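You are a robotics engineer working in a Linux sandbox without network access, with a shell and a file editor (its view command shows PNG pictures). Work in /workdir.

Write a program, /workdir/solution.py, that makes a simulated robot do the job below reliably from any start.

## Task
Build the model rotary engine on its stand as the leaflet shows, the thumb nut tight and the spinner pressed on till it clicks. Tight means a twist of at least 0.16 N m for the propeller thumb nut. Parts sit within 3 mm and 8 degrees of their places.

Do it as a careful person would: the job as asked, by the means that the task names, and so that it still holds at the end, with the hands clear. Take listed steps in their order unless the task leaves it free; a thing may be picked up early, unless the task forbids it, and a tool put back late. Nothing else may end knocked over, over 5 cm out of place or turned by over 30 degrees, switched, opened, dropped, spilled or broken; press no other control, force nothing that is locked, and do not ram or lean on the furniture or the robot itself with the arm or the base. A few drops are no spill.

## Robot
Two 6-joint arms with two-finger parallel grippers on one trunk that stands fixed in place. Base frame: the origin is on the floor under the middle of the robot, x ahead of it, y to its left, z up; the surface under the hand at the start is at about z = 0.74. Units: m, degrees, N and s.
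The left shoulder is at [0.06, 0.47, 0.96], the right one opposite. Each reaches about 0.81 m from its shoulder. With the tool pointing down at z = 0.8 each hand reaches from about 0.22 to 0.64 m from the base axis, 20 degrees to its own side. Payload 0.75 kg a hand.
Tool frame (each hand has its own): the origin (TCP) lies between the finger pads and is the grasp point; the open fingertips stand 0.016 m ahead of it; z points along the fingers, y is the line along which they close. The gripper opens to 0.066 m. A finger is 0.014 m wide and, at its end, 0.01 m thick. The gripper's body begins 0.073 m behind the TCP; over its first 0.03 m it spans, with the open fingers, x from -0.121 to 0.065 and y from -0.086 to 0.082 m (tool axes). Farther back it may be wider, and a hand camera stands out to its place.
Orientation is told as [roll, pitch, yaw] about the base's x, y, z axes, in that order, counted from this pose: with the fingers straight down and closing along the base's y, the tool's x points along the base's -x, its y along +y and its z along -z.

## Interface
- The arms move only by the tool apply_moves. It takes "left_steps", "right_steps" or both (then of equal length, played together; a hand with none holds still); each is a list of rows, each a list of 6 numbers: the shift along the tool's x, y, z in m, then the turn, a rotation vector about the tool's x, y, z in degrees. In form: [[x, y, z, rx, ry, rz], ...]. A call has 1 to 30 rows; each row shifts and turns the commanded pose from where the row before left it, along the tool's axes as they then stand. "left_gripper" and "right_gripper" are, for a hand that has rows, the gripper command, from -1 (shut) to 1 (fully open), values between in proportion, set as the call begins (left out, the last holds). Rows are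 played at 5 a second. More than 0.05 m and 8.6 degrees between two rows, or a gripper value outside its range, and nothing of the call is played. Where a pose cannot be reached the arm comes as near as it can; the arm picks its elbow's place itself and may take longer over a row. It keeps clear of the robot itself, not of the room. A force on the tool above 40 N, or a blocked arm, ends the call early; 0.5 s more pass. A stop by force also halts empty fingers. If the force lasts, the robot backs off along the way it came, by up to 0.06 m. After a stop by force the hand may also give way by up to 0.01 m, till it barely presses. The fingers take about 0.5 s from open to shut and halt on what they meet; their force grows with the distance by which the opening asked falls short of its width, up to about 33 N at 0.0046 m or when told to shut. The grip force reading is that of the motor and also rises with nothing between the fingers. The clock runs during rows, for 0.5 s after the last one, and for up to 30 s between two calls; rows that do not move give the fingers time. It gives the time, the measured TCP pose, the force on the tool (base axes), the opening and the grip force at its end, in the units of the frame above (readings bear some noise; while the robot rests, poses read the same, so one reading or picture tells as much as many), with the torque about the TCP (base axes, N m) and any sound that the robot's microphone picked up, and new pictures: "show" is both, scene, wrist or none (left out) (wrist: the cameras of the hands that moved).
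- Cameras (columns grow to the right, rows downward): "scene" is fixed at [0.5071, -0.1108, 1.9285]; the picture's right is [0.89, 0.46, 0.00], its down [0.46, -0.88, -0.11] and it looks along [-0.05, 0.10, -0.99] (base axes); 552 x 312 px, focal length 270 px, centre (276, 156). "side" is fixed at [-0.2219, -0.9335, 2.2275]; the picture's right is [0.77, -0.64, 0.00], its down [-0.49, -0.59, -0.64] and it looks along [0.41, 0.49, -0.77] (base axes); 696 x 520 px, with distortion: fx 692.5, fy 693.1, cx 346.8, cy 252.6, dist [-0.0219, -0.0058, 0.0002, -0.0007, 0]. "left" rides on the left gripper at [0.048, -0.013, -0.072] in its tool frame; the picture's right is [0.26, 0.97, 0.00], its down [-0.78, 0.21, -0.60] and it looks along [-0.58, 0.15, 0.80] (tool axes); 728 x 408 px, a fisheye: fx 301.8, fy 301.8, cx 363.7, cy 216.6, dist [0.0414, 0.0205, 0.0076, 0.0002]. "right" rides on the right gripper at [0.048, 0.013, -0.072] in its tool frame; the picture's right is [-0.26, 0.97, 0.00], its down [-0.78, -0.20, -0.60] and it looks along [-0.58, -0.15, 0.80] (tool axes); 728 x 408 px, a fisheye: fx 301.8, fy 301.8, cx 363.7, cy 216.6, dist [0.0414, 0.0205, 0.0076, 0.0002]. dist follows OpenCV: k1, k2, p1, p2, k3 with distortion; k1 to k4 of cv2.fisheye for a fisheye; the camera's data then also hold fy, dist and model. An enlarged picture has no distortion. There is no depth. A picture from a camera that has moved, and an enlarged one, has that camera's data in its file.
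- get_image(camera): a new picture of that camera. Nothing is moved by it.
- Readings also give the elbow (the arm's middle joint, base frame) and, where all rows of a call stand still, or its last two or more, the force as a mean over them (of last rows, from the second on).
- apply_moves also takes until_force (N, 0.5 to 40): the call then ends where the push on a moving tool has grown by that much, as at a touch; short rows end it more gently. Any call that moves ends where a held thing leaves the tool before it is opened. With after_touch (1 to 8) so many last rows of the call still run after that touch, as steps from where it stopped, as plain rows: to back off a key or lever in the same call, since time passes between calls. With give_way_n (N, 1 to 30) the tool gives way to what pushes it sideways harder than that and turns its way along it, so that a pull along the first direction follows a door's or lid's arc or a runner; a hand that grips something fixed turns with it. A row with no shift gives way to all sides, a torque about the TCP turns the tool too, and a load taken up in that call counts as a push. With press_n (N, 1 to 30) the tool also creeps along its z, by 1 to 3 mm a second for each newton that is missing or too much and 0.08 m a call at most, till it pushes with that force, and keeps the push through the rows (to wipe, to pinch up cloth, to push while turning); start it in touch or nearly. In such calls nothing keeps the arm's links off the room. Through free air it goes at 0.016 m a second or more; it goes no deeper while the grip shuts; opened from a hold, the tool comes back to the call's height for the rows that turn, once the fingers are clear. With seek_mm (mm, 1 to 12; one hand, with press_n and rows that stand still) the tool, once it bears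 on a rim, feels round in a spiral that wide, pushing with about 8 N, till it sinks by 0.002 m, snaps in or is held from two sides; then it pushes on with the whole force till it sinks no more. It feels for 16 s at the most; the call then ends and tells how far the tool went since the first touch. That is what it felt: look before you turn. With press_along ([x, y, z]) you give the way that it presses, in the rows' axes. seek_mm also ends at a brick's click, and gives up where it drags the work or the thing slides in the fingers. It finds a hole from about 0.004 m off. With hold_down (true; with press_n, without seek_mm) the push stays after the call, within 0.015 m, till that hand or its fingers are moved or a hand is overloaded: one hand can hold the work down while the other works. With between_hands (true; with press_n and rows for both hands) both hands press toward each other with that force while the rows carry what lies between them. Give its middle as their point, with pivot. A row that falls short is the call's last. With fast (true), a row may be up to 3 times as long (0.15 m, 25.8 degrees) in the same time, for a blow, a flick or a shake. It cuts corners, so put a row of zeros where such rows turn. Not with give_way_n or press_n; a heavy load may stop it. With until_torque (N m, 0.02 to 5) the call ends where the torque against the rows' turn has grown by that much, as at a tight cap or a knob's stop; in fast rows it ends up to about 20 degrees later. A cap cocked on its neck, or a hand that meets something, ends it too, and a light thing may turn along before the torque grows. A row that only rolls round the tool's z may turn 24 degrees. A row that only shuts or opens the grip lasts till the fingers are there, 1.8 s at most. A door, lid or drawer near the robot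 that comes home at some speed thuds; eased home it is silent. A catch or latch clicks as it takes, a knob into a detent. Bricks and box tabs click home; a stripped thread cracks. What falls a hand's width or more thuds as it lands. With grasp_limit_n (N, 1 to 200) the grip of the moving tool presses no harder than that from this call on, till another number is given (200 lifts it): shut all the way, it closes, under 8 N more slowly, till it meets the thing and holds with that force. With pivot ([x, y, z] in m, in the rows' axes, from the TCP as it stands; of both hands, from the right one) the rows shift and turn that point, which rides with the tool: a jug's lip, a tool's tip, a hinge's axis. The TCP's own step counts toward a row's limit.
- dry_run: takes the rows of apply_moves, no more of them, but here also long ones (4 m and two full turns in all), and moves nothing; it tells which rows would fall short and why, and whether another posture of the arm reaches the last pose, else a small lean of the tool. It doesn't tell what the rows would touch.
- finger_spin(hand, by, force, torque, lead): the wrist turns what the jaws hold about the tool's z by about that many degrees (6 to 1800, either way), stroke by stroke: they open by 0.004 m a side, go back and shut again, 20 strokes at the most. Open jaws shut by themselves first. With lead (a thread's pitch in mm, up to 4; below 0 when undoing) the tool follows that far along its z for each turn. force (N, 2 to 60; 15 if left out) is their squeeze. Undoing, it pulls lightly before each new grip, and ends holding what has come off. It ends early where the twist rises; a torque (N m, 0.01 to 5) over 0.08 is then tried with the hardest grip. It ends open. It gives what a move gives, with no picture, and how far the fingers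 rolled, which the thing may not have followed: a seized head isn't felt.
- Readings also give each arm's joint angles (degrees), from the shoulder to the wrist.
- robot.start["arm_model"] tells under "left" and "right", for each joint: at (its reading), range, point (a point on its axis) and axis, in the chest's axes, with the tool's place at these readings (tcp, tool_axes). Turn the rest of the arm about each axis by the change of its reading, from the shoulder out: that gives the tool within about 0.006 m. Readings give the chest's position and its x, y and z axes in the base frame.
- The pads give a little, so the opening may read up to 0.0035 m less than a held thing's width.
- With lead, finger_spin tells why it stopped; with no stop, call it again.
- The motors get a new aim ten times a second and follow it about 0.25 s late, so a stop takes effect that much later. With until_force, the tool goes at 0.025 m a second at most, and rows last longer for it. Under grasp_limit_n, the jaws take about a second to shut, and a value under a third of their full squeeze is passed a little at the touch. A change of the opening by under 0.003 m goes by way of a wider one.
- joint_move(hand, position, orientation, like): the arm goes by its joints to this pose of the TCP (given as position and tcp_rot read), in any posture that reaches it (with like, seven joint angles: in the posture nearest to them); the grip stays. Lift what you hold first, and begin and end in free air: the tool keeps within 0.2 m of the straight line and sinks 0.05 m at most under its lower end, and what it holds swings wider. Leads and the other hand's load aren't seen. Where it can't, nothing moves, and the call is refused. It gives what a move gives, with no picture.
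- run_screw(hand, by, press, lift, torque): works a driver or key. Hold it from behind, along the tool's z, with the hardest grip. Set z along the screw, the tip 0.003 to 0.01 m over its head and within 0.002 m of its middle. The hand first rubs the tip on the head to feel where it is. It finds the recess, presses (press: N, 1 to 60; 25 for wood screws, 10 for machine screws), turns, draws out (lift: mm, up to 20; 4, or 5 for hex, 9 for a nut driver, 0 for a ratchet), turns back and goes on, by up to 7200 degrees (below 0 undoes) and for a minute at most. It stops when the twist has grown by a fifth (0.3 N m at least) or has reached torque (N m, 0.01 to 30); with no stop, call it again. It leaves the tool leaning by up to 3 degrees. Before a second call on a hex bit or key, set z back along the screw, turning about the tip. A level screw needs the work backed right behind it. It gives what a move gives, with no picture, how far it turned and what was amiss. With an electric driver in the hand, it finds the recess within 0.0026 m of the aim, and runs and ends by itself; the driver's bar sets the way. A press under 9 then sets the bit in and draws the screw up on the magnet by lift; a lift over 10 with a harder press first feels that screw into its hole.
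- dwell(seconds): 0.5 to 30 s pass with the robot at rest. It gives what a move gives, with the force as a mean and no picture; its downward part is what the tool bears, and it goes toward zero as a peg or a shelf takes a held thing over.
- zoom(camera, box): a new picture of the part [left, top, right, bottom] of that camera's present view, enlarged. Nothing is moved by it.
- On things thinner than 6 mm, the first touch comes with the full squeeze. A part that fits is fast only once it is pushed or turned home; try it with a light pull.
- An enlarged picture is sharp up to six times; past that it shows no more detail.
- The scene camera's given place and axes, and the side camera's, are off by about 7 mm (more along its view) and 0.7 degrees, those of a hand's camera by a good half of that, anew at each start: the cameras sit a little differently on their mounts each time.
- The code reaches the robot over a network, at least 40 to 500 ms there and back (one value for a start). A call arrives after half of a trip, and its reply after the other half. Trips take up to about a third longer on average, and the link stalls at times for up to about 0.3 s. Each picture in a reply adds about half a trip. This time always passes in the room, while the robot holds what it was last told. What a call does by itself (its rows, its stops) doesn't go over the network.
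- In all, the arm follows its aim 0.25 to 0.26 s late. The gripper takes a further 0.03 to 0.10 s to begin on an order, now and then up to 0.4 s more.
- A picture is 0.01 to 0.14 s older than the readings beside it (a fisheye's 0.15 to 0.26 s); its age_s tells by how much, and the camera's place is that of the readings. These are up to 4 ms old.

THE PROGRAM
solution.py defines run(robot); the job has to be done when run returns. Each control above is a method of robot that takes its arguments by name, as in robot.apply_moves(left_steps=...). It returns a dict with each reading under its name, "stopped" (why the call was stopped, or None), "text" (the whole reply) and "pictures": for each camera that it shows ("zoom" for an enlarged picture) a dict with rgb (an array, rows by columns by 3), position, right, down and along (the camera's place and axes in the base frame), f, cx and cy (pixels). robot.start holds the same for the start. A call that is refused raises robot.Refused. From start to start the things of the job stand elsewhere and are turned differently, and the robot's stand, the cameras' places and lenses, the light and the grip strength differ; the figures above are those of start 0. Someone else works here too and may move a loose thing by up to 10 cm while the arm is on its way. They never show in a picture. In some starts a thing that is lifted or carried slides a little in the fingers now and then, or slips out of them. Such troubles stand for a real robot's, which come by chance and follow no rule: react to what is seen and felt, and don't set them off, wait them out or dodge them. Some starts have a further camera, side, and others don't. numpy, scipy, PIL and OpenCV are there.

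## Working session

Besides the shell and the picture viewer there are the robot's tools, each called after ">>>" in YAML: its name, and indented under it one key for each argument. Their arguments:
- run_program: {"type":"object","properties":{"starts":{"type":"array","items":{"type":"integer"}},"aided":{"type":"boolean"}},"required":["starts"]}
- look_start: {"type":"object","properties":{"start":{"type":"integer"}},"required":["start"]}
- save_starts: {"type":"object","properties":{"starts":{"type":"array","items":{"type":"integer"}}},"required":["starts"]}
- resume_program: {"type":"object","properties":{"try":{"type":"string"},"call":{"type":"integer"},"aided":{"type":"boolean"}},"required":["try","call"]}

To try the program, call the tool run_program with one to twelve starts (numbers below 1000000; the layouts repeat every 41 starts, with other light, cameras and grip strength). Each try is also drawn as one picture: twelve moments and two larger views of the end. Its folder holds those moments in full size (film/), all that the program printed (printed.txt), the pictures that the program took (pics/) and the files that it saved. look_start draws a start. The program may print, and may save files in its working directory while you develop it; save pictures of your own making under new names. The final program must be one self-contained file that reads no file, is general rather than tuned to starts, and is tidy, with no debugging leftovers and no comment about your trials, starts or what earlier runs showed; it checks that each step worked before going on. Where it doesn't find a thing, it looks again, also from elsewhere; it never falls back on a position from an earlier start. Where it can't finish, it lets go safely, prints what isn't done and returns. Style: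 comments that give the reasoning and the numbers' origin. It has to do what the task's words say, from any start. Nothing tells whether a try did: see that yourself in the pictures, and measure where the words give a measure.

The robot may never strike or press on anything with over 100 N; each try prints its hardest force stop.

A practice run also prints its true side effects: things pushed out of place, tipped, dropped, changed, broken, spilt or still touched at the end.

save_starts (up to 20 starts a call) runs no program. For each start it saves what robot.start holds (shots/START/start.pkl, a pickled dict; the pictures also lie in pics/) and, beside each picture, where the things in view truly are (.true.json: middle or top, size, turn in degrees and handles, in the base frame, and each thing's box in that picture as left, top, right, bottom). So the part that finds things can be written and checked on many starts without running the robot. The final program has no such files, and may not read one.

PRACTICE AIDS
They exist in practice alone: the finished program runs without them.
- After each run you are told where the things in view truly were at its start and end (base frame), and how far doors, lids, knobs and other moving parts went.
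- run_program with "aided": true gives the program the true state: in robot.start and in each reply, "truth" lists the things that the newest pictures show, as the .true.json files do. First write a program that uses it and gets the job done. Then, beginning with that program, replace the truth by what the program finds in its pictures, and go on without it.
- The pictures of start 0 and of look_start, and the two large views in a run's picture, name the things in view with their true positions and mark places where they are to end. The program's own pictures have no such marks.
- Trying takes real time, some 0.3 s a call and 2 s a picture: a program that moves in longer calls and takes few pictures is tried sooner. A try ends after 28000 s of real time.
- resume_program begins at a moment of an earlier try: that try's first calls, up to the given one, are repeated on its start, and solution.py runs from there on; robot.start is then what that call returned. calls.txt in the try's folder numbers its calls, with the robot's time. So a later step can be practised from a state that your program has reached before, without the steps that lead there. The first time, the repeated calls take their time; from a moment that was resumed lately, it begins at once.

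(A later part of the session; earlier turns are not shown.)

```bash
cd /workdir && cat src/i_plan.py
```

```text
from h_bench import *

# ---------------------------------------------------------------- keeping clear, and choosing grasps

HAND_CLOUDS = {side: Shape().add(body).add(fingers_shape(FULL_OPENING)).cloud(10 * MM) for side, body in BODIES.items()}
FINGER_CORNERS = np.concatenate([solid[3] for solid in FINGER.solids])
BODY_CORNERS = {side: np.concatenate([solid[3] for solid in body.solids]) for side, body in BODIES.items()}


class Obstacles:
    """Points that an arm must keep clear of."""

    def __init__(self, arm, points):
        self.arm, self.points, self.tree = arm, points, cKDTree(points)

    def hand(self, T, opening):
        """The hand's clearance. Body and forearm are known less exactly than the fingers and get a margin."""
        local = apply(inv(T), self.points)
        local = local[np.all(np.abs(local - [-0.03, 0, -0.1]) < [0.125, 0.11, 0.15], 1)]
        folded = np.c_[local[:, 0], np.abs(local[:, 1]) - opening / 2, local[:, 2]]
        wrist = apply(T, -0.2 * Z)
        forearm = wrist + np.outer([0, 0.05, 0.1], unit(self.arm.shoulder + 0.25 * Z - wrist))
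        return min(FINGER.distances(folded).min(initial=0.03), BODIES[self.arm.side].distances(local).min(initial=0.03) - 3 * MM,
                   self.tree.query(forearm)[0].min() - 0.045)

    def approach(self, T, opening, back, rise=0.0):
        """The hand's least clearance on its way to a grasp and away from it, as far as that matters."""
        least = norm((apply(T, BODY_CORNERS[self.arm.side]) - self.arm.shoulder)[:, :2]).min() - 0.11      # to the arm's own foot
        shifts = [0 * Z] + [back + up * MM * way_out(T) for up in (0, 12, 30) if up or back.any()]
        for by in shifts + [share * rise * Z for share in (1 / 3, 2 / 3, 1) if rise]:
            if least > -2 * MM:
                least = min(least, self.hand(shifted(T, by), opening))
        return least

    def squeeze(self, kind, place, grasp):
        """A cost for passing within 12 mm, as the soft arm strays by some millimetres on its way down."""
        least = self.approach(place @ grasp, opening_for(kind, grasp), backing(kind, place, grasp))
        return max(12 * MM - least, 0) / (1.5 * MM) + 10 * (least < 0)


class Space(Obstacles):
    """All that an arm must keep clear of: the bench, the things on it, and maybe the other hand."""

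    def __init__(self, bench, arm, without=(), other=None, more=()):
        clouds = [thing.cloud() for thing in bench.things if thing not in without] + [bench.edge(), *more]
        super().__init__(arm, np.concatenate(clouds + ([apply(other.tool(), HAND_CLOUDS[other.side])] if other else [])))
        self.bench = bench

    def hand(self, T, opening):
        return min(super().hand(T, opening), self.bench.headroom(fingertips(T, opening)).min(),
                   self.bench.headroom(apply(T, BODY_CORNERS[self.arm.side])).min() - 6 * MM)

    def load(self, points):
        return min(self.tree.query(points, distance_upper_bound=0.05)[0].min(), self.bench.headroom(points).min())

    def route(self, goal, opening, load=None, margin=22 * MM):
        """Joint angles that swing the hand to a goal, lifted just enough over whatever stands between.

        load is the points of a held thing in the tool's frame.
        """
        arm = self.arm
        ends = arm.tool(), arm.tool(goal)
        count = int(max(2, norm(gap(*ends)[:3]) / (15 * MM), np.abs(goal - arm.q).max() / (4 * DEG)))
        shares = np.linspace(0, 1, count + 1)
        swing = [arm.q + (goal - arm.q) * share for share in shares]
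        poses = [arm.tool(q) for q in swing]
        heights, way = np.array([T[2, 3] for T in ends]), norm(gap(*ends)[:2])
        for T, share in zip(poses, shares):
            T[2, 3] = heights @ [1 - share, share]
            if load is not None:        # a part is carried low, so that it doesn't fall far if it slips
                T[2, 3] = min(T[2, 3], max(heights.min(), *(heights - 1.2 * way * np.array([share, 1 - share]))))

        def clearance(q):
            T = arm.tool(q)
            points = apply(T, TIP[None] if load is None else load)
            # Loose things may have been moved, so the route also stays above any of them, known or not.
            return min(self.hand(T, opening), self.load(points), points[:, 2].min() - 22 * MM)

        def lifted(i, lift):
            # What this much lift doesn't clear is the leaflet, so from there on the hand also draws back.
            return arm.toward(shifted(poses[i], min(lift, 0.22) * Z - max(lift - 0.22, 0) * X), swing[i])

        # Near its ends a route need be no clearer than they are.
        places = np.array([T[:3, 3] for T in poses])
        needed = np.min([np.full(count + 1, margin)] + [clearance(swing[i]) - 2 * MM + 0.7 * norm(places - places[i])
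                                                        for i in (0, -1)], 0)
        lifts, checked = np.zeros(count + 1), np.full(count + 1, -1.0)
        apart = np.abs(np.arange(count + 1) - np.arange(count + 1)[:, None])
        while np.any(lifts > checked + MM):
            for i in np.nonzero(lifts > checked + MM)[0]:
                while clearance(lifted(i, lifts[i])) < needed[i]:
                    lifts[i] += 15 * MM
                    if lifts[i] > 0.35:
                        raise Trouble('there is no free way for the %s hand' % arm.side)
                checked[i] = lifts[i]
            lifts = (lifts - 15 * MM * apart).max(1)
        # The arm trails its aim and cuts corners, so it rises a step early.
        lifts = np.maximum(lifts, (lifts - 15 * MM * np.maximum(apart - 1, 0)).max(1))
        rise, fall = ([lifted(i, lift) for lift in np.arange(0, lifts[i], 20 * MM)[1:]] for i in (0, count))
        if any(clearance(q) < min(needed[-1], 0) for q in fall):
            raise Trouble('there is no free way down for the %s hand' % arm.side)
        over = [lifted(i, lifts[i]) for i in range(count + 1)]
        return (rise + over[:1] * (2 if rise else 1) + over[1:-1][1::2 if load is None else 1]
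                + over[-1:] * (2 if fall else 1) + fall[::-1] + [goal])


def gripping(tip, axes):
    """The tool's pose with the middle of its fingertips at a point."""
    return pose(tip - axes @ TIP, axes)


def way_out(T):
    """The direction in which open fingers leave a thing: as near to straight up as their plane allows."""
    return unit(Z - T[:3, 1] * T[2, 1])


# Crankcase and cover are no narrower than the opening, so they are taken this far off their middle.
CHORDS = {CRANKCASE: 8 * MM, COVER: 2 * MM}
CYLINDER_LENGTH = 53.5 * MM      # from the flange to the head; the spark plug gives no hold
WIDTHS = {CYLINDER: 20.6 * MM, CRANKCASE: 64 * MM, COVER: 64 * MM}


def backing(kind, T, grasp):
    """At a chord the fingers have no room to spare, so they come down farther out, by this shift, and slide in."""
    return T[:3, :3] @ unit(apply(grasp, TIP) * [1, 1, 0]) * (17 * MM - CHORDS[kind]) if kind in CHORDS else 0 * Z


def endwise(grasp):
    """Whether a grasp takes a cylinder by its two ends. Only so can it be rolled and set down flat."""
    return np.abs(grasp[..., 0, 1]) > 0.8


def width_of(kind):
    return WIDTHS.get(kind, 2 * kind.radius)


def opening_for(kind, grasp=np.eye(4)):
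    """How far the fingers open round a thing. A cylinder that lies askew to them takes more room."""
    if kind is CYLINDER:
        sine = min(abs(grasp[0, 1]), 0.9)
        return min((width_of(kind) + 18 * MM * sine) / np.sqrt(1 - sine ** 2) + 8 * MM, FULL_OPENING)
    return min(width_of(kind) + 11 * MM, FULL_OPENING)


@functools.cache
def grasps_of(kind):
    """All ways to hold a kind, as tool poses in its frame: before the fingers shut, and after. And their costs."""
    found = []
    if kind is CYLINDER:
        for along, depth, pitch, aside, flip in itertools.product((30, 40, 24), (5.5, 3), np.arange(-45, 46, 7.5),
                                                                  np.arange(-135, 136, 7.5), (0, np.pi)):
            R = turn(X * aside * DEG) @ turn(Y * pitch * DEG) @ HAND_DOWN @ turn(Z * flip)
            T, off = gripping((X * along + R[:, 2] * depth) * MM, R), wrap(aside, 45)
            if abs(off) < 20:       # the barrel has eight sides, and rolls till the pads lie on two of them
                found.append((T, spun(-X * off * DEG) @ T, (along != 30) + (depth < 5) + (pitch / 35) ** 2 + (off / 8) ** 2))
        for aside, pitch, quarter in itertools.product(np.arange(-180, 180, 7.5) * DEG, (0, -5, 5), (90 * DEG, -90 * DEG)):
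            R = turn(X * aside) @ turn(Y * pitch * DEG) @ HAND_DOWN @ turn(Z * quarter)
            T = gripping(X * CYLINDER_LENGTH / 2 + R[:, 2] * 6 * MM, R)
            found.append((T, T, 1 + abs(pitch) / 2))
        # At the limit of reach the hand has no choice of direction, and the closing fingers swing the cylinder round.
        for flat, skew, pitch, flip in itertools.product(np.arange(-135, 136, 45) * DEG, (-45, -37, -30, -22, -15, 15, 22, 30, 37, 45),
                                                         (-52, -45, -37, -30, 30, 37, 45, 52), (0, np.pi)):
            before, after = (turn(X * flat) @ turn(Z * angle * DEG) @ turn(Y * pitch * DEG) @ HAND_DOWN @ turn(Z * flip) for angle in (skew, 0))
            found.append((*(gripping((X * (29 + pitch / 10) + R[:, 2] * 5.5) * MM, R) for R in (before, after)),
                          8 + abs(skew) / 5 + (pitch / 35) ** 2))
    else:
        # The fingertips stay above spokes; beside the thin washer they go as low as its pedestal lets them.
        clear = {INTAKE: 7, PUSH_RODS: 4.5, WASHER: -1.8, NUT: 4.5}.get(kind, 1.5) * MM
        # Seen from a flat of the nine-sided parts, the flanks at the chord are within 10 degrees of parallel.
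        yaws = NINTHS + np.pi if kind in CHORDS else np.arange(0, 360, 10) * DEG
        yaws = yaws[np.abs(np.cos(yaws)) > 0.85] if kind is PROPELLER else yaws      # well clear of the blades
        below = -np.arange(6, 36, 3)[:, None] * MM * Z
        for yaw, pitch, flip, higher in itertools.product(yaws, np.arange(0, 51, 5) * DEG, (0, np.pi), (0, 2.7 * MM)):
            R = turn(Z * yaw) @ turn(-Y * pitch) @ HAND_DOWN @ turn(Z * flip)
            ahead = -CHORDS[kind] - TIP_WIDTH / 2 * np.cos(pitch) if kind in CHORDS else 6 * MM * np.sin(pitch)
            T = gripping(ahead * radial(yaw) + Z * (clear + higher + TIP_WIDTH / 2 * np.sin(pitch)), R)
            # The hand's own camera should see the shaft past a pipe or a blade.
            hidden = kind.sketch.hides(below, apply(T, EYE), 3 * MM).mean() if kind in (INTAKE, PROPELLER) else 0
            found.append((T, T, (pitch / (45 * DEG)) ** 2 + 0.5 * (flip > 0) + 2 * (higher > 0) + hidden))
    return tuple(map(np.array, zip(*found)))


class Goal:
    """Where a thing may be let go, what that choice costs, and from how high it comes down to there.

    seat is where it then comes to rest. A goal on the bench has the arm and grasp that are to take it on, if any.
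    """

    def __init__(self, T, cost=0.0, rise=30 * MM, seat=None, on_bench=False, then=None):
        self.pose, self.cost, self.rise, self.seat = T, cost, rise, T if seat is None else seat
        self.on_bench, self.then = on_bench, then


Move = collections.namedtuple('Move', 'cost arm grasp goal')


def crossing(arm, poses):
    """A cost for a hand that leans toward the other arm, whose camera is to watch from there."""
    toward_other = unit((arm.shoulder * [1, -1, 1] - poses[..., :3, 3])[..., :2])
    return (np.maximum(-np.sum(poses[..., :2, 2] * toward_other, -1) - 0.1, 0) / 0.2) ** 2


def slant(poses):
    """A cost for a hand that leans over the bench, and most for fingers that close on a slant: the lower one has no room."""
    sine, upright = np.abs(poses[..., 2, 1]), -poses[..., 2, 2]
    return np.where((sine < 0.45) & (upright > 0.4), (sine / 0.25) ** 2 + 2 * (1 - upright), np.inf)


def fingertips(T, opening):
    tips = FINGER_CORNERS + Y * opening / 2
    return apply(T, np.r_[tips, tips * [1, -1, 1]])


def choose(bench, arms, thing, goals, held=None, picking=True, limit=30.0, least=0.5 * MM):
    """The cheapest move of a thing to a goal with both ends in reach and clear; None if there is none.

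    held is the grasp already made, if any; picking False leaves aside how the thing lies now;
    least is the clearance that the hand needs where it takes the thing.
    """
    kind = thing.kind
    open_grasps, grasps, costs = grasps_of(kind) if held is None else (held[None], held[None], np.zeros(1))
    if kind is CYLINDER and not picking and held is None:
        costs = costs + 2 * np.abs(lean_of(grasps)) / (45 * DEG)        # it would have to be rolled on the mat first
    if kind is CYLINDER and goals and not goals[0].on_bench:
        costs = np.where(np.abs(open_grasps[:, 0, 1]) > 0.2, np.inf, costs)     # only a square grasp serves for a slot
    picking, options = picking and held is None, []
    costs = costs + bench.whim * np.random.default_rng(bench.setbacks).random(len(costs))
    for a, arm in enumerate(arms):
        first = costs + (arm.strain(thing.pose @ open_grasps) + slant(thing.pose @ open_grasps) if picking else 0)
        usable = np.nonzero(first < limit)[0]
        for m, goal in enumerate(goals):
            places = goal.pose @ grasps[usable]
            total = first[usable] + goal.cost + (slant(places) if goal.on_bench else crossing(arm, places))
            keep = total < limit
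            places, total = places[keep], total[keep] + arm.strain(places[keep])
            places[:, 2, 3] += goal.rise
            total += arm.strain(places)
            options.append(np.c_[total, np.tile([a, m], (len(total), 1)), usable[keep]][total < limit])
    options = np.concatenate(options + [np.zeros((0, 4))])
    # Of the thing itself, only spokes and blades are in the hand's way.
    outer = thing.cloud()[(norm(kind.cloud[:, :2]) > kind.radius + 5 * MM) & (kind is not CYLINDER)]
    spaces, known = {arm: Space(bench, arm, [thing], more=[outer] * picking) for arm in bench.arms}, {}
    built = np.concatenate([part.cloud() for part in bench.things if part.placed] + [-Z[None]])
    model, finished = ({arm: Obstacles(arm, points) for arm in bench.arms} for points in (built, finished_model(bench)))

    def room(arm, place, grasp, rise=0):
        T = place @ grasp
        key = arm, rise, tuple(np.round(T[:3].ravel(), 3))
        if key not in known:
            known[key] = spaces[arm].approach(T, opening_for(kind, grasp), backing(kind, place, grasp), rise)
        return known[key]

    @functools.cache
    def squeeze(arm, number):
        return model[arm].squeeze(kind, thing.pose, open_grasps[number])

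    best = None
    for cost, *index in options[np.argsort(options[:, 0])]:
        if best and cost >= best.cost or len(known) > 3000:
            break
        arm, goal, number = arms[int(index[0])], copy.copy(goals[int(index[1])]), int(index[2])
        cost += squeeze(arm, number) if picking and not thing.placed else 0
        if (best and cost >= best.cost or picking and room(arm, thing.pose, open_grasps[number]) < least
                or goal.then and room(goal.then.arm, goal.seat, goal.then.grasp) < 0.5 * MM):
            continue
        if goal.on_bench:       # fingertips that reach below the thing must let it go a little above the mat
            fall = max(0.6 * MM - fingertips(goal.pose @ grasps[number], opening_for(kind, grasps[number]))[:, 2].min(), 0)
            goal.pose, cost = shifted(goal.pose, Z * fall), cost + fall / (2 * MM)
        left = room(arm, goal.pose, grasps[number], goal.rise)
        if left > (0.3 * MM if held is None else -1.5 * MM):
            # The grasp will turn out a little otherwise than planned, so a close fit at the model costs more.
            cost += finished[arm].squeeze(kind, goal.pose, grasps[number]) if goal.on_bench else 1.5 * max(2.5 - left / MM, 0)
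            cost += model[goal.then.arm].squeeze(kind, goal.seat, goal.then.grasp) if goal.then else 0
            if best is None or cost < best.cost:
                best = Move(cost, arm, open_grasps[number], goal)
    if best: log('  choose', kind.name, best.arm.side, 'cost %.1f' % best.cost, ('end ' * int(endwise(best.grasp)) + 'lean %.0f' % (lean_of(best.grasp) / DEG)) * (kind is CYLINDER), 'z', best.grasp[:3, 2], 'tip', np.round(apply(best.grasp, TIP) / MM), 'at', np.round(best.goal.pose[:3, 3] / MM), 'roll %.0f' % (roll_of(best.goal.pose) / DEG), len(known), level=1 + (not picking and held is None or limit == 8))  #dev
    return best


def roll_of(T):
    """How far a lying cylinder is rolled from having its post up."""
    return np.arctan2(T[..., 2, 1], T[..., 2, 2])


def spots(bench, thing, wanted=(), count=200):
    """Goals on free parts of the mat, the cheaper the nearer they bring a thing to one of the moves wanted."""
    kind = thing.kind
    others = cKDTree(np.concatenate([other.cloud() for other in bench.things if other is not thing] + [bench.reserved])[:, :2])
    x, y = np.meshgrid(*[np.arange(0.025 - size, size - 0.02, 0.02) for size in MAT_SIZE / 2])
    places = bench.middle + np.c_[x.ravel(), y.ravel(), 0 * x.ravel()]
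    # Spokes and blades may overhang the mat, but not the hub.
    hub = 28 * MM if kind is CYLINDER else kind.radius
    places = places[(others.query(places[:, :2])[0] > min(kind.radius, 20 * MM) + 15 * MM) & bench.on_mat(places, hub + 4 * MM)]
    outline = kind.cloud[np.unique(np.floor(kind.cloud[:, :2] / (6 * MM)), axis=0, return_index=True)[1]] - kind.middle
    poses, costs = [], []
    # A cylinder rests on any flat of its eight-sided barrel.
    for roll in np.arange(-90, 91, 45) * DEG if kind is CYLINDER else [0]:
        for yaw in np.arange(0, 360, 30 if kind.fold < 2 else 15) * DEG:
            R = turn(Z * yaw) @ turn(X * roll)
            points = places[:, None] + outline @ R.T + Z * (kind.height if kind is CYLINDER else kind.height / 2)
            room = others.query(points[..., :2], distance_upper_bound=0.04)[0].min(1).clip(0, 0.04)
            free = (room > 8 * MM) & (bench.headroom(points + 10 * MM * (X + Z)).min(1) > 0) & ~bench.overshadowed(points, 8 * MM)
            for place, gap_left in zip(places[free], room[free]):
                poses.append(pose(place - R @ kind.middle + Z * (kind.height if kind is CYLINDER else kind.height / 2), R))
                costs.append(2 * (1 - gap_left / 0.04) ** 2 + 2 * norm(place - thing.middle))
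    if not poses:
        return []
    poses, costs = np.array(poses), np.array(costs)
    direct = np.array([move.arm.strain(poses @ move.grasp) + slant(poses @ move.grasp) for move in wanted] or [0 * costs])
    onward = direct + np.array([[move.cost] for move in wanted] or 0)
    if wanted:
        # Where one step is not enough, the other hand's side needs another, and so does each 45 degrees of roll.
        onward = np.minimum(onward, [move.cost + 10 + 8 * (kind is CYLINDER) * np.abs(roll_of(poses) + lean_of(move.grasp)) / (45 * DEG)
                                     + 10 * np.maximum(norm((poses[:, :3, 3] - move.arm.shoulder)[:, :2]) - 0.5, 0) for move in wanted])
    costs = costs + onward.min(0)
    # Each roll and each stretch of the mat keeps its share, since the cheapest may be out of the first arm's reach.
    groups = np.round(roll_of(poses) / (45 * DEG)) * 100 + np.floor((poses[:, 1, 3] - bench.middle[1]) / 0.11)
    rank = np.zeros(len(poses))
    for group in np.unique(groups):
        members = np.nonzero(groups == group)[0]
        rank[members[np.argsort(costs[members])]] = np.arange(len(members))
    goals = []
    for i in np.argsort(costs + 1.5 * rank)[:count]:
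        next_move = np.argmin(onward[:, i])
        then = wanted[next_move] if wanted and direct[next_move, i] < 10 else None
        goals.append(Goal(poses[i], costs[i], 25 * MM, on_bench=True, then=then))
    return goals


def lean_of(grasp):
    """How far a grasp is rolled about a cylinder's axis."""
    return np.arctan2(grasp[..., 1, 2], -grasp[..., 2, 2])


def seats_on_shaft(bench, kind):
    """The places of a disc. Where the hand would meet the shaft, it may slide the last bit by itself."""
    goals = []
    for yaw in NINTHS[::3] if kind.fold == 3 else np.arange(0, 360, 10) * DEG:
        seat = bench.stand.pose @ pose(Z * kind.seat, turn(Z * yaw))
        # The propeller's blades should not hang over what is still to be fetched.
        places = np.abs([apply(inv(seat), thing.middle)[:2] for thing in bench.loose() if thing.kind is not PROPELLER] or [[1, 1]])
        shade = 60 * np.maximum(0.11 - norm(np.maximum(places - [0.13, 0], 0)).min(), 0) * (kind is PROPELLER)
        for slide in np.array([0, 4, 8, 16, 28]) * MM:
            if slide < 5 * MM or kind.seat + slide < (ROD_TOP - 15) * MM:
                goals.append(Goal(shifted(seat, Z * slide), shade + slide / (5 * MM), (SHAFT_TOP + 12) * MM - kind.seat - slide, seat))
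    return goals


def slot_pose(crankcase, slot):
    """A cylinder's place: its flange in the middle of the slot's play, and on the slot's floor."""
    return crankcase @ spun(Z * NINTHS[slot]) @ pose(np.array([25.05, 0, 12]) * MM)


def finished_model(bench):
    """Points on the model as it will stand, up to the push rods; the propeller is turned out of the way."""
    stand = bench.stand.pose
    seats = {kind: stand @ pose(Z * kind.seat) for kind in (INTAKE, CRANKCASE, PUSH_RODS)}
    parts = [(STAND, stand), *seats.items()] + [(CYLINDER, slot_pose(seats[CRANKCASE], slot)) for slot in range(9)]
    return np.concatenate([apply(T, kind.cloud[::2]) for kind, T in parts])


def shut_in(bench, arms, thing):
    """Whether the finished model would leave the hands only much worse ways to take a thing than they have now."""
    bare = copy.copy(bench)
    bare.things = [bench.stand]
    open_grasps, _, costs = grasps_of(thing.kind)
    poses, first = thing.pose @ open_grasps, None
    spaces = [(Space(bare, arm), Obstacles(arm, finished_model(bench))) for arm in arms]
    costs = np.array([costs + arm.strain(poses) + slant(poses) for arm in arms])
    for a, number in zip(*np.unravel_index(np.argsort(costs, None)[:600], costs.shape)):
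        grasp, cost, (now, later) = open_grasps[number], costs[a, number], spaces[a]
        if not np.isfinite(cost) or first is not None and cost > first + 5:
            break
        if now.approach(poses[number], opening_for(thing.kind, grasp), backing(thing.kind, thing.pose, grasp)) > 0.5 * MM:
            first = cost if first is None else first
            if cost + later.squeeze(thing.kind, thing.pose, grasp) < first + 5:
                return False
    return first is not None


def slot_goal(crankcase, slot):
    return Goal(slot_pose(crankcase.pose, slot), 0, 24 * MM)


def slot_order(bench, arms, crankcase):
    """The order in which to fill the slots: a hand that must lean sideways needs the slot on that side still empty."""
    model, spare = [thing for thing in bench.things if thing.placed], Thing(CYLINDER, pose(Z), None)

    @functools.cache
    def cost(slot, before, after):
        if not (before and after) and cost(slot, True, True) < 1.5:
            return cost(slot, True, True)
        trial = copy.copy(bench)
        trial.things = model + [Thing(CYLINDER, slot_pose(crankcase.pose, (slot + step) % 9), None)
                                for step, filled in ((-1, before), (1, after), (-2, before), (2, after)) if filled]
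        move = choose(trial, arms, spare, [slot_goal(crankcase, slot)], picking=False)
        return move.cost if move else 100

    # later[i] says that slot i comes after slot i - 1; round the circle they can't all agree.
    later = min((later for later in itertools.product((False, True), repeat=9) if 0 < sum(later) < 9),
                key=lambda later: sum(cost(i, later[i], not later[(i + 1) % 9]) for i in range(9)))
    order = []
    while len(order) < 9:
        ready = [i for i in range(9) if i not in order and (not later[i] or (i - 1) % 9 in order)
                 and (later[(i + 1) % 9] or (i + 1) % 9 in order)]
        order.append(max(ready, key=lambda i: cost(i, True, True)))
    log('slots', [(i, round(heading(slot_pose(crankcase.pose, i)) / DEG), round(cost(i, later[i], not later[(i + 1) % 9]), 1)) for i in order])  #dev
    return order
```

```bash
cd /workdir && sed -n 280,322p src/j_hands.py; cat src/h_bench.py
```

```text
        self.check(arm)

    def pick(self, arm, thing, grasp):
        self.grasp(arm, thing, grasp)
        self.shift(arm, 35 * MM * Z, still=2)
        # The fingers have centred the thing between them.
        self.grip = shifted(self.grip, -Y * apply(self.grip @ grasp, TIP)[1])
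        self.find_grip([arm.zoom_on(extent(self.carried(), 12 * MM))], True)

    def carried(self):
        """The held thing, at the pose that the readings and the grip give."""
        self.held.pose = self.holder.tool() @ self.grip
        return self.held

    def tool_for(self, T):
        """The tool's pose that brings the held thing to a pose."""
        return T @ inv(self.grip)

    def occluders(self, view, without=None):
        """What may hide something from a view: the model so far, and the other arm's hand."""
        shapes = [(part.kind.sketch, part.pose) for part in self.bench.things if part.placed and part is not without]
        arm = self.arms[view.side == 'right']
        return shapes + [(fingers_shape(arm.opening), arm.tool()), (BODIES[arm.side], arm.tool())]

    def find_grip(self, views, new=False):
        """Measures where the thing lies between the fingers. Says whether the pictures showed it well.

        It may have slid along the pads or tipped between them, so a poor fit leads to a wider search.
        """
        tool, kind, expected = self.holder.tool(), self.held.kind, self.carried().pose
        others = [self.occluders(view) for view in views]

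        def fitted(T, reaches):
            trial = Thing(kind, T, None)
            for reach in reaches:
                trial.spread = spread_of([reach, 0.8 * MM, reach], np.array([3, 4, 2]) * DEG, tool[:3, :3])
                trial.share = np.mean([trial.measure(view, reach, hiding, kind.shape if reach < 1.1 * MM else None)
                                       for view, hiding in zip(views, others)])
            return trial

        fits = [fitted(expected, (1.5 * MM, 1 * MM)), fitted(expected, (3 * MM, 1 * MM))]
        pad = apply(tool, TIP - 4 * MM * Z)
        if kind is CYLINDER and new:        # it rolls and swings till the pads lie on two of its flats
from g_find import *

# ---------------------------------------------------------------- what lies on the bench

# The most telling kinds come first, so that what they explain is not taken for something else.
KIT = {STAND: 1, RING: 1, INTAKE: 1, PROPELLER: 1, PUSH_RODS: 1, CRANKCASE: 1, COVER: 1, BOSS: 1, CYLINDER: 9,
       NUT: 1, WASHER: 1, SPINNER: 1, PEDESTAL: 3, PEG: 12}


class Bench:
    """The mat, the leaflet behind it, and the things found."""

    def __init__(self, middle, arms=()):
        self.middle, self.arms = middle, arms
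        self.things = []
        self.setbacks = 0       # how often the present step has gone wrong
        self.leaflet = (-np.inf, np.inf)        # its ends along y
        self.reserved = np.zeros((0, 3))        # where a hand is to go, so that nothing is laid there

    @property
    def whim(self):
        """After a setback the costs of the grasps are shuffled by this much, so that another one gets its turn."""
        return 1.0 * self.setbacks

    def on_mat(self, point, margin=0.0):
        return np.all(np.abs(point - self.middle)[..., :2] < MAT_SIZE / 2 - margin, -1)

    def edge(self):
        """Points along the mat's edge, which a finger may meet with its flank."""
        corners = self.middle + np.c_[MAT_SIZE / 2 * [[1, 1], [1, -1], [-1, -1], [-1, 1]], np.zeros(4)]
        return np.concatenate([np.linspace(a, b, int(norm(b - a) / (3 * MM))) for a, b in zip(corners, np.roll(corners, 1, 0))])

    def measure(self, views):
        """Finds the mat's edges and the leaflet's ends."""
        def profile(points, test):      # how much of each row of points passes, where any view shows it
            passed, shown = np.zeros((2, len(points)))
            for view in views:
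                flat = points.reshape(-1, 3)
                valid = shows(view, flat) & (unit(view.pose[:3, 3] - flat)[:, 2] > 0.6)
                passed += (valid & test(view, colours_at(view, flat))).reshape(len(points), -1).sum(1)
                shown += valid.reshape(len(points), -1).sum(1)
            return passed / np.maximum(shown, 1)

        steps = np.arange(-30, 31) * MM
        for axis in (0, 1):
            out, along = np.eye(3)[axis], np.linspace(-0.45, 0.45, 60)[:, None] * MAT_SIZE[1 - axis] * np.eye(3)[1 - axis]
            green = [profile(self.middle + (steps[:, None, None] + sign * MAT_SIZE[axis] / 2) * out + along,
                             lambda view, rgb: is_mat(rgb)) - 0.4 for sign in (-1, 1)]
            self.middle = self.middle + out * steps[np.argmax(np.cumsum(green[1] - green[0]))]
        y = self.middle[1] + np.arange(-0.5, 0.5, 0.01)
        strip = y[:, None, None] * Y + (self.middle[0] + MAT_SIZE[0] / 2 + np.arange(40, 76, 3)[:, None] * MM) * X
        paper = np.convolve(profile(strip, lambda view, rgb: likeness(view, rgb, 'paper') > 0.3), np.ones(3) / 3, 'same')
        total = np.r_[0, np.cumsum(paper - 0.25)]
        first, last = np.unravel_index(np.argmax(np.triu(total - total[:, None])), (len(total),) * 2)
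        if last - first > 15:
            self.leaflet = (y[first] - 0.015, y[last - 1] + 0.015)

    def floor(self, points, margin=-3 * MM):
        return np.where(self.on_mat(points, margin), 0.0, TABLE)

    def headroom(self, points):
        """How far points are from mat, table and leaflet, which begins 15 mm behind the mat and leans by 28 degrees."""
        x, y, z = np.moveaxis(points, -1, 0)
        before = self.middle[0] + MAT_SIZE[0] / 2 + 12 * MM + 0.48 * z - x
        return np.minimum(z - self.floor(points), np.max([before, self.leaflet[0] - y, y - self.leaflet[1], z - 0.28], 0))

    def all(self, kind):
        return [thing for thing in self.things if thing.kind is kind]

    @property
    def stand(self):
        return self.all(STAND)[0]

    def loose(self, kind=None):
        return [thing for thing in self.things
                if not thing.placed and thing.kind not in (PEG, PEDESTAL) and kind in (None, thing.kind)]

    def lying_on(self, thing):
        """A loose thing that reaches over this one, if any does."""
        own = thing.cloud()
        below = cKDTree(own[:, :2])
        for other in self.loose():
            points = other.cloud()
            points = points[below.query(points[:, :2], distance_upper_bound=2 * MM)[0] < 2 * MM]
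            if other is not thing and len(points) > 12:
                under = own[cKDTree(points[:, :2]).query(own[:, :2], distance_upper_bound=3 * MM)[0] < 3 * MM]
                if points[:, 2].mean() > under[:, 2].mean():
                    return other
        return None

    def overshadowed(self, points, margin=0.0):
        """Whether the finished model would hang over a thing, given by its points, or hide it from the hands.

        The cylinders reach out 86 mm. To get behind the model, a hand has to lean right across it.
        """
        offsets = (points - self.stand.middle)[..., :2]
        x, y = np.moveaxis(offsets.mean(-2), -1, 0)
        return (norm(offsets).min(-1) < 86 * MM + margin) | (x > -30 * MM) & (np.abs(y) < 0.11 + margin)

    def model(self, without=None):
        """The shape of the stand and of what has been built on it."""
        shape = Shape()
        for part in self.things:
            if part.placed and part is not without:
                shape.add(part.kind.sketch, part.pose, edges=False)
        return shape

    def plans(self, views):
        """Parts lie on the mat or just beside it; what lies farther off belongs to other work."""
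        edge = MAT_SIZE / 2 + 0.09
        return [Plan(view, self.middle[:2] - edge, self.middle[:2] + edge) for view in views]

    def explained(self, point, kind):
        """Whether a thing already found lies at this place."""
        for thing in self.things:
            local = apply(inv(thing.pose), point)
            if thing.kind is CYLINDER:
                if norm(local[:2] - [np.clip(local[0], 0, 55 * MM), 0]) < 13 * MM or norm(point - thing.middle) < 15 * MM:
                    return True
            elif thing.kind not in (PEG, PEDESTAL) or kind in (PEG, PEDESTAL):
                if norm((point - thing.middle)[:2]) < thing.kind.radius + min(kind.radius, 10 * MM) / 2:
                    return True
        return False

    def search(self, views, kinds=KIT):
        """Adds what the views show of the kinds that are not complete yet. Returns the things added."""
        plans, added = self.plans(views), []
        for kind in kinds:
            wanted = KIT[kind] - len(self.all(kind))
            if wanted <= 0:
                continue
            fits, tried = [], []
            for score, eye, ray, angle in sorted((p for plan in plans for p in plan.peaks(kind, 0.25)), key=lambda p: -p[0]):
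                point = eye + ray
                if (not self.on_mat(point, 0.01 if kind in (PEG, PEDESTAL) else -0.055) or self.headroom(point) < 0 or self.explained(point, kind)
                        or any(norm(point - p) < max(kind.radius, 16 * MM) for p in tried)):
                    continue
                tried.append(point)
                chosen = best_views(views, point, 30 * MM if kind is CYLINDER else kind.radius)
                floors = [0] + [TABLE] * (not self.on_mat(point, 10 * MM)) + [9 * MM] * (kind in (PROPELLER, WASHER, NUT))
                if chosen:
                    thing = identify(kind, chosen, eye, ray, angle, floors)
                    fits.append((thing.share * (1 if kind is CYLINDER else thing.colour_match(chosen)), thing))
                if sum(merit > 0.55 for merit, _ in fits) >= wanted or len(tried) >= wanted + 4:
                    break
            for merit, thing in sorted(fits, key=lambda fit: -fit[0]):
                if merit > 0.3 and len(self.all(kind)) < KIT[kind] and not self.explained(thing.middle, kind):
                    thing.merit = merit
                    self.things.append(thing)
                    added.append(thing)
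        return added
```

```bash
cd /workdir && cat src/g_find.py
```

```text
from f_survey import *

# ---------------------------------------------------------------- finding things in pictures

# Colours against the mat's in the same picture, which takes out the light and the camera's cast:
# log(red / green), log(blue / green), their spreads, and the range of log(green).
COLOURS = {'steel': (0.28, 0.21, 0.10, 0.10, 0.15, 1.5), 'dark': (0.28, 0.20, 0.10, 0.10, -3, -0.2),
           'grey': (0.28, 0.22, 0.13, 0.13, -3, 1.5), 'paper': (0.28, 0.17, 0.10, 0.12, 0.2, 1.5),
           'red': (1.0, 0.09, 0.22, 0.12, -1.2, 0.3), 'copper': (0.85, -0.36, 0.18, 0.2, -0.9, 0.5),
           'wood': (0.72, -0.03, 0.22, 0.15, -0.9, 0.35), 'brass': (0.42, -0.7, 0.15, 0.3, -0.4, 1.0),
           'bright brass': (0.36, -0.52, 0.17, 0.32, -0.5, 1.2), 'pine': (0.48, -0.22, 0.12, 0.14, -0.3, 0.8),
           'mirrored mat': (0.05, 0.08, 0.25, 0.25, -3, -0.95)}
MAT_COLOUR = np.array([100.0, 128.0, 101.0])       # for a picture with no mat in it


def likeness(view, rgb, colour):
    """How well pixels of a view match a named colour, from 0 to 1. Polished metal may glare white."""
    if not hasattr(view, 'mat_colour'):
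        pixels = view.rgb[::4, ::4].reshape(-1, 3)
        green = pixels[is_mat(pixels)]
        view.mat_colour = np.median(green, 0) if len(green) > 500 else MAT_COLOUR
    tone = np.log((rgb + 4.0) / (view.mat_colour + 4))
    u, v, du, dv, low, high = COLOURS[colour]
    light = tone[..., 1]
    match = np.exp(-0.5 * (((tone[..., 0] - light - u) / du) ** 2 + ((tone[..., 2] - light - v) / dv) ** 2
                           + ((light - np.clip(light, low, high)) / 0.15) ** 2))
    return np.maximum(match, 0.6 * (rgb[..., :2].min(-1) > 240)) if colour == 'steel' or 'brass' in colour else match


# The polished spinner mirrors the mat at its rim, and shows best by the lamps' glints, which fade outward.
GLINT_HEIGHT, GLINT_RINGS = 18 * MM, (2, 6, 10.5)


def glint(rings):
    """A score from the log brightness on those three rings."""
    return 2 * np.minimum(rings[0] - rings[1], 1.5 * (rings[1] - rings[2]))


def own_fingers(view):
    """The fingers in the camera's frame."""
    if not hasattr(view, 'fingers'):
        view.fingers = Shape().add(fingers_shape(view.opening), inv(view.pose) @ view.tool, edges=False)
    return view.fingers


def cover_of(view, others):
    """All that may hide a thing, in the camera's frame: the fingers, and other shapes, each given with its pose."""
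    cover = Shape().add(own_fingers(view))
    for shape, T in others:
        cover.add(shape, inv(view.pose) @ T, edges=False)
    return cover


def shows(view, points):
    """Which points are in the picture and clear of the fingers."""
    p = apply(inv(view.pose), points)
    return view.inside(view.project(p), 2) & (p[:, 2] > 0.02) & ~own_fingers(view).hides(p, np.zeros(3), 2 * MM)


def colours_at(view, points):
    pixels = np.clip(view.project(apply(inv(view.pose), points)), 0, view.size - 1).astype(int)
    return view.rgb[pixels[:, 1], pixels[:, 0]]


class Thing:
    """A thing's pose in the mat's frame, with its covariance."""

    def __init__(self, kind, T, spread):
        self.kind, self.pose, self.spread = kind, T, spread
        self.share, self.placed = 0.0, False

    @property
    def middle(self):
        return apply(self.pose, self.kind.middle)

    @property
    def tilt(self):
        return np.arccos(np.clip(self.pose[2, 2], -1, 1))

    def cloud(self):
        return apply(self.pose, self.kind.cloud)

    def measure(self, view, reach=3 * MM, others=(), shape=None, about=None):
        """Takes in one picture, as a Kalman filter does. Returns the share of the edges found.

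        about is the middle of what the picture shows of the thing.
        """
        to_camera, cover = inv(view.pose), cover_of(view, others)
        about = self.middle if about is None else about
        # What a single picture gets wrong, however sharp it is: depth and lean most of all.
        ray, lever = about - view.pose[:3, 3], np.eye(6)
        lever[:3, 3:] = np.cross(np.eye(3), about - self.pose[:3, 3])
        own = lever @ spread_of([0.15 * MM, 0.15 * MM, self.kind.blur * norm(ray)], np.array([0.6, 0.6, 0.25]) * DEG,
                                np.column_stack([*square_to(unit(ray)), unit(ray)])) @ lever.T
        B, prior = np.kron(np.eye(2), to_camera[:3, :3]), self.spread + own + view.doubt
        T, H, share = fit_shape(view, shape or self.kind.sketch, to_camera @ self.pose, B @ prior @ B.T, reach, cover)
        gain = self.spread @ np.linalg.inv(prior)
        learnt = prior - np.linalg.inv(np.linalg.inv(prior) + B.T @ H @ B)
        self.pose = nudged(self.pose, gain @ gap(self.pose, view.pose @ T))
        self.spread = self.spread - gain @ learnt @ gain.T
        return share

    def slide_to_fit(self, views, others, ways, reach, pull=0.03):
        """Tries shifts along one or two ways, and makes the one at which the pictures show most of the edges.

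        A shift by the whole reach must gain the share pull.
        """
        pitch = max(MM / 3, reach / 27)
        shifts = np.array(list(itertools.product(np.arange(-reach, reach + pitch / 3, pitch), repeat=len(ways)))) @ ways
        shares = np.mean([shares_shifted(view, self.kind.sketch, inv(view.pose) @ self.pose, shifts @ view.pose[:3, :3],
                                         pitch, cover_of(view, hiding)) for view, hiding in zip(views, others)], 0)
        self.pose = shifted(self.pose, shifts[np.argmax(shares - pull * (norm(shifts) / reach) ** 2)])
        best = np.argmax(shares); log('   slid', shifts[best] / MM, '%.2f next %.2f' % (shares[best], shares[norm(shifts - shifts[best]) > 1.5 * MM].max()), level=2)  #dev

    def seen(self, views, T=None, width=1 * MM, shape=None, others=None):
        """The share of its edges that the pictures show. others gives for each of them what else may hide it."""
        T, shape = self.pose if T is None else T, shape or self.kind.sketch
        covers = map(cover_of, views, others) if others else map(own_fingers, views)
        return np.mean([share_seen(view, shape, inv(view.pose) @ T, width, cover) for view, cover in zip(views, covers)])

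    def fit(self, views, reach=4 * MM):
        """Fits to several pictures, coarsely and then finely, and notes how much of the thing they show."""
        spread = self.spread
        for step in (reach, reach / 2):
            self.spread = spread
            for view in views:
                self.measure(view, step)
        self.share = self.seen(views, width=0.8 * MM)
        return self

    def colour_match(self, views):
        kind = self.kind
        if kind is SPINNER:     # its edges are faint, so a good glint counts for more than a full match
            circle = apply(self.pose, Z * GLINT_HEIGHT) + np.multiply.outer(GLINT_RINGS, radial(np.arange(24) * 15 * DEG)) * MM
            rings = [[np.log(colours_at(view, points)[:, 2] + 20.0).mean() for points in circle] for view in views]
            return np.clip(4 * glint(np.mean(rings, 0)), 0, 1.6)
        ring = kind.radius * radial(np.arange(36) * 10 * DEG)
        points = apply(self.pose, ring * (0.8 if kind is RING else 0.6) + Z * kind.height)
        if kind is PEG:         # its top may be pale with a lamp's glare
            points = apply(self.pose, 0.7 * ring + Z * kind.height * (np.arange(36)[:, None] % 4 + 1) / 4)
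        match = np.mean([np.percentile(likeness(view, colours_at(view, points), kind.colour), 65) for view in views])
        return min(1.0, 0.2 + 1.3 * match)


class Plan:
    """A view flattened onto a level plane, a millimetre to the pixel, for sliding templates over."""

    HEIGHT = 10 * MM

    def __init__(self, view, low, high):
        self.view = view
        rays = view.rays(view.size * [[0, 0], [0, 1], [1, 0], [1, 1]]) @ view.pose[:3, :3].T
        corners = view.pose[:2, 3] + rays[:, :2] * (view.pose[2, 3] - self.HEIGHT) / np.maximum(-rays[:, 2:], 0.4)
        self.origin = np.maximum(corners.min(0), low)
        count = np.maximum((np.minimum(corners.max(0), high) - self.origin) / MM, 8).astype(int)
        points = np.stack(np.broadcast_arrays(*np.ix_(*map(np.arange, count)), 0), -1) * MM + [*self.origin, self.HEIGHT]
        coarse = points[::4, ::4]
        valid = shows(view, coarse.reshape(-1, 3)).reshape(coarse.shape[:2]).astype(np.float32)
        self.valid = cv2.erode(cv2.resize(valid, tuple(count[::-1])), np.ones((5, 5), np.uint8))
        blur = max(0.4 * view.f * MM / view.pose[2, 3], 0.5)
        self.rgb = cv2.remap(cv2.GaussianBlur(view.rgb, (0, 0), blur),
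                             view.project(apply(inv(view.pose), points)).astype(np.float32), None, cv2.INTER_LINEAR)
        light = np.log(self.rgb.astype(np.float32) + 20)
        gx, gy = (cv2.Sobel(light, -1, i, 1 - i, scale=1 / 8) for i in (0, 1))
        power = (gx ** 2 + gy ** 2).sum(2) + 0.08 ** 2
        # Edges by twice their direction, so that dark on light and light on dark agree.
        self.edges = [part.sum(2) / power * self.valid for part in (gx ** 2 - gy ** 2, 2 * gx * gy)]

    def mean(self, field, kernel):
        return cv2.filter2D(field, -1, (kernel / np.abs(kernel).sum()).astype(np.float32), borderType=cv2.BORDER_CONSTANT)

    def colour(self, name):
        return likeness(self.view, self.rgb, name).astype(np.float32) * self.valid

    def round_score(self, kind):
        radius = kind.radius / MM
        x, y = np.mgrid[(slice(-int(radius) - 8, int(radius) + 9),) * 2]
        r, angle = np.hypot(x, y), 2 * np.arctan2(y, x)

        def circle(at):
            band = np.exp(-0.5 * ((r - at) / (0.5 + 0.02 * at)) ** 2)
            return 2 / np.pi * sum(self.mean(e, band * wave(angle)) for e, wave in zip(self.edges, (np.cos, np.sin)))

        inner = {RING: 16.4, STAND: 0, PEG: 0, PEDESTAL: 0}.get(kind, BORE)
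        face, colour = (r > inner + bool(inner)) & (r < 0.9 * radius), self.colour(kind.colour)
        score = self.mean(colour, face * 1.0) - 0.7 * self.mean(colour, ((r > radius + 3) & (r < radius + 8)) * 1.0)
        return 0.4 * score + (0.4 * circle(radius) + 0.2 * circle(inner) if inner else 0.6 * circle(radius))

    def glint_score(self):
        r = np.hypot(*np.mgrid[-13:14, -13:14])
        light = np.log(self.rgb[..., 2].astype(np.float32) + 20)
        return (glint([self.mean(light, (np.abs(r - at) < 2) * 1.0) for at in GLINT_RINGS])
                * cv2.erode(self.valid, np.uint8(r < 12), borderValue=0) * (self.mean(self.colour('steel'), (r < 4) * 1.0) > 0.3))

    def cylinder_score(self):
        """The best score over all directions, and that direction; worked out at half the resolution."""
        x, y = 2 * np.mgrid[-18:19, -18:19]
        grey = cv2.resize(self.colour('grey'), None, fx=0.5, fy=0.5, interpolation=cv2.INTER_AREA)
        angles, scores = np.arange(0, 180, 10) * DEG, []
        for angle in angles:
            along, across = np.abs(x * np.cos(angle) + y * np.sin(angle)), np.abs(y * np.cos(angle) - x * np.sin(angle))
            scores.append(2.4 * self.mean(grey, sum(weight * mask / mask.sum() for weight, mask in (
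                (1, (along < 25) & (across < 9)), (-1, (along < 25) & (across > 12) & (across < 17)),
                (-0.4, (along > 29) & (along < 34) & (across < 9))))))
        size = self.valid.shape[::-1]
        return (cv2.resize(np.max(scores, 0), size, interpolation=cv2.INTER_CUBIC),
                cv2.resize(angles[np.argmax(scores, 0)], size, interpolation=cv2.INTER_NEAREST))

    def peaks(self, kind, least):
        """Likely places of a kind, each as its score, the place of its top's middle, and a direction."""
        score, angle = self.cylinder_score() if kind is CYLINDER else (self.glint_score() if kind is SPINNER else self.round_score(kind), None)
        eye, found = self.view.pose[:3, 3], []
        for i, j in zip(*np.nonzero((score > least) & (score >= cv2.dilate(score, np.ones((15, 15), np.uint8))))):
            ray = np.r_[self.origin + np.array([i, j]) * MM, self.HEIGHT] - eye
            found.append((score[i, j], eye, ray, 0 if angle is None else angle[i, j]))
        return found


class Patch:
    """The part of a view round a cylinder, as votes for and against each pixel's being grey, or brass."""

    def __init__(self, view, point):
        self.view, self.to_camera = view, inv(view.pose)
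        p = apply(self.to_camera, point)
        self.zoom = 2.5 * p[2] / MM / view.f        # to 2.5 pixels a millimetre
        self.corner = view.project(p) - 130 / self.zoom
        grid = (self.corner + np.stack(np.meshgrid(*[np.arange(260)] * 2), -1) / self.zoom).astype(np.float32)
        rgb = cv2.remap(cv2.GaussianBlur(view.rgb, (0, 0), max(0.4 / self.zoom, 0.5)), grid, None, cv2.INTER_LINEAR)
        valid = view.inside(grid) & (self.mask(own_fingers(view).solids, np.eye(4)) == 0)
        grey = np.maximum(np.minimum(3 * likeness(view, rgb, 'grey'), 2), 1.6 * likeness(view, rgb, 'mirrored mat'))
        self.grey = (grey - 1).astype(np.float32) * valid
        self.brass = (2 * likeness(view, rgb, 'brass')).astype(np.float32) * valid

    def mask(self, solids, T):
        mask = np.zeros((260, 260), np.uint8)
        for *_, corners in solids:
            pixels = np.clip((self.view.project(apply(T, corners)) - self.corner) * self.zoom, -2000, 2000)
            cv2.fillConvexPoly(mask, cv2.convexHull(np.int32(pixels * 16)), 1, shift=4)
        return mask

    def score(self, T):
        """About 1 where the cylinder's outline holds just the grey, and its spark plug lies on brass."""
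        *body, plug = CYLINDER.sketch.solids
        body, plug = self.mask(body, self.to_camera @ T), self.mask([plug], self.to_camera @ T)
        return (np.sum(self.grey[body > 0]) + 4 * np.sum(self.brass[plug > body])) / (1050 * 2.5 ** 2)

    def merit(self, T):
        """From 0 to 1: grey inside the outline and not round it, and brass at the plug."""
        *body, plug = CYLINDER.sketch.solids
        body, plug = self.mask(body, self.to_camera @ T), self.mask([plug], self.to_camera @ T)
        near, far = (cv2.dilate(body, np.ones((n, n), np.uint8)) for n in (7, 25))
        if not body.any():
            return 0.0
        brass = np.sum(self.brass[cv2.dilate(plug, np.ones((5, 5), np.uint8)) > 0]) / 100
        return (self.grey[body > 0].mean() - self.grey[far > near].mean()) / 2 * np.clip(0.75 + brass, 0, 1)


RESTING = spread_of([3 * MM, 3 * MM, 0.4 * MM], [0.4 * DEG, 0.4 * DEG, 5 * DEG])
LEANING = spread_of([4 * MM, 4 * MM, 5 * MM], [9 * DEG, 9 * DEG, 5 * DEG])


def best_turn(thing, views, angles, axis=Z, width=1.2 * MM):
    """Turns a thing about one of its axes by the angle at which the pictures show most of it."""
    thing.pose = max((thing.pose @ spun(axis * angle) for angle in angles), key=lambda T: thing.seen(views, T, width))


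def climb(score, T, moves, sizes):
    """Tries moves of falling size on a pose for as long as they raise its score."""
    best = score(T)
    for size in sizes:
        for _ in range(8):
            before = best
            for move in moves:
                for way in (size, -size):
                    trial = move(T, way)
                    value = score(trial)
                    if value > best:
                        best, T = value, trial
                        break
            if best == before:
                break
    return best, T


def fit_cylinder(views, guesses, exact=False):
    """A cylinder by its outline, since its many fins lead the edges astray.

    exact, for close views from two sides, goes on to its lean, its roll, and then all its edges.
    """
    centre = pose(X * 28 * MM)
    patches = [Patch(view, (guesses[0] @ centre)[:3, 3]) for view in views]

    def outline(T):
        return np.mean([patch.score(T) for patch in patches])

    def slide(way):
        return lambda T, by: shifted(T, way(T) * by * MM)

    def swing(axis):
        return lambda T, by: nudged(T @ centre, np.r_[0, 0, 0, axis(T) * by * 2 * DEG]) @ inv(centre)

    def across(T):
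        return unit(np.cross(Z, T[:3, 0]))

    def unrolled(T):
        return pose(T[:3, 3], np.column_stack([T[:3, 0], across(T), np.cross(T[:3, 0], across(T))]))

    def refined(T):
        fit = Thing(CYLINDER, T, None)
        for shape, reach in ((CYLINDER_ENDS, 2 * MM), (CYLINDER.shape, 1 * MM)):
            fit.spread = spread_of(1.5 * MM, [5 * DEG, 3 * DEG, 2 * DEG], fit.pose[:3, :3])
            for view in views:
                fit.measure(view, reach, shape=shape)
        fit.share = fit.seen(views, width=0.6 * MM)
        return fit

    level = [slide(lambda T: T[:3, 0]), slide(across), swing(lambda T: Z)]
    flat = max((climb(outline, T, level, (3, 1)) for T in guesses), key=lambda fit: fit[0])[1]
    thing = Thing(CYLINDER, flat, LEANING)
    if exact:
        _, T = climb(outline, flat, level + [slide(lambda T: unit(T[:3, 3] - views[0].pose[:3, 3])), swing(across)], (3, 1.5, 0.7))
        rolls = [unrolled(T) @ spun(X * angle) for angle in np.arange(-135, 136, 7.5) * DEG]
        fits = [refined(max(rolls, key=lambda T: 3 * outline(T) + thing.seen(views, T, 1 * MM, CYLINDER_ENDS)))]
        if fits[0].share < 0.6:     # a hidden or shiny end may have misled the outline, so the edges get their own try
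            seeds = [unrolled(base) @ pose(X * along * MM, turn(X * roll * DEG))
                     for base in (flat, flat @ centre @ spun(Z * np.pi) @ inv(centre), T) for along in range(-12, 13, 2) for roll in range(-90, 91, 45)]
            seeds.sort(key=lambda T: -thing.seen(views, T, 1.5 * MM, CYLINDER_ENDS))
            fits += [refined(T) for T in seeds[:4]]
        thing = max(fits, key=lambda fit: fit.share)
    thing.share = max(patch.merit(thing.pose) for patch in patches)
    return thing


def identify(kind, views, eye, ray, angle, floors):
    """The best fit of a kind that lies along a ray, either resting level on one of the floors or leaning."""
    height = GLINT_HEIGHT if kind is SPINNER else kind.height
    tops = [eye + ray * (floor + height - eye[2]) / ray[2] for floor in floors]
    if kind is CYLINDER:
        return fit_cylinder(views, [pose(top - 27 * MM * radial(way), turn(Z * way))
                                    for top in tops for way in (angle, angle + np.pi)])
    tries = []
    for top in tops:
        thing = Thing(kind, pose(top - Z * height), RESTING)
        if kind.fold:
            best_turn(thing, views[:2], np.arange(0, 360 / kind.fold, 3) * DEG, width=2 * MM)
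        if kind is SPINNER:     # the glint lies to the side of the lamps
            thing.slide_to_fit(views, [()] * len(views), np.array([X, Y]), 8 * MM)
        tries.append(thing.fit(views, (2 if kind is SPINNER else 4) * MM))
    best = max(tries, key=lambda thing: thing.share)
    if kind.fold == 3 and kind is not STAND:        # spokes and slots come every 40 degrees, the holes every 120
        best_turn(best, views, NINTHS[:3])
    best = Thing(kind, best.pose, RESTING).fit(views, 2 * MM)
    if kind in (STAND, SPINNER, PEG, PEDESTAL):
        return best
    leaning = [Thing(kind, best.pose, LEANING).fit(views, 6 * MM)]
    if max(best.share, leaning[0].share) < 0.68 and best.colour_match(views) > 0.5:
        # It may lie over the mat's edge or on another thing, so other heights along the ray are tried too.
        seeds = [pose(eye + ray * (height + up * MM - eye[2]) / ray[2], turn(way * lean * DEG)) @ pose(-Z * height, best.pose[:3, :3])
                 for lean, ups in ((9, (-6, 0, 6, 12)), (18, (-5, 1, 7, 13, 19)), (30, (-2, 4, 10, 16, 22))) for up in ups
                 for way in radial(heading(best.pose) + np.arange(8) * 45 * DEG)]
        seeds.sort(key=lambda T: -best.seen(views[:2], T, 1.5 * MM))
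        leaning += [Thing(kind, T, LEANING).fit(views, 4 * MM) for T in seeds[:4]]
    leaning = max(leaning, key=lambda thing: thing.share)
    return leaning if leaning.share > best.share + 0.05 else best


def best_views(views, point, radius, count=3):
    """The views that show most of a round patch, the steepest and nearest first."""
    rim = point + radius * radial(np.arange(12) * 30 * DEG)
    shares = [shows(view, rim).mean() * (unit(view.pose[:3, 3] - point)[2] > 0.55) for view in views]
    ranked = sorted(zip(shares, views), key=lambda s: -s[0] + norm(s[1].pose[:3, 3] - point))
    return [view for share, view in ranked if share > 0.8 * max(shares) > 0][:count]
```

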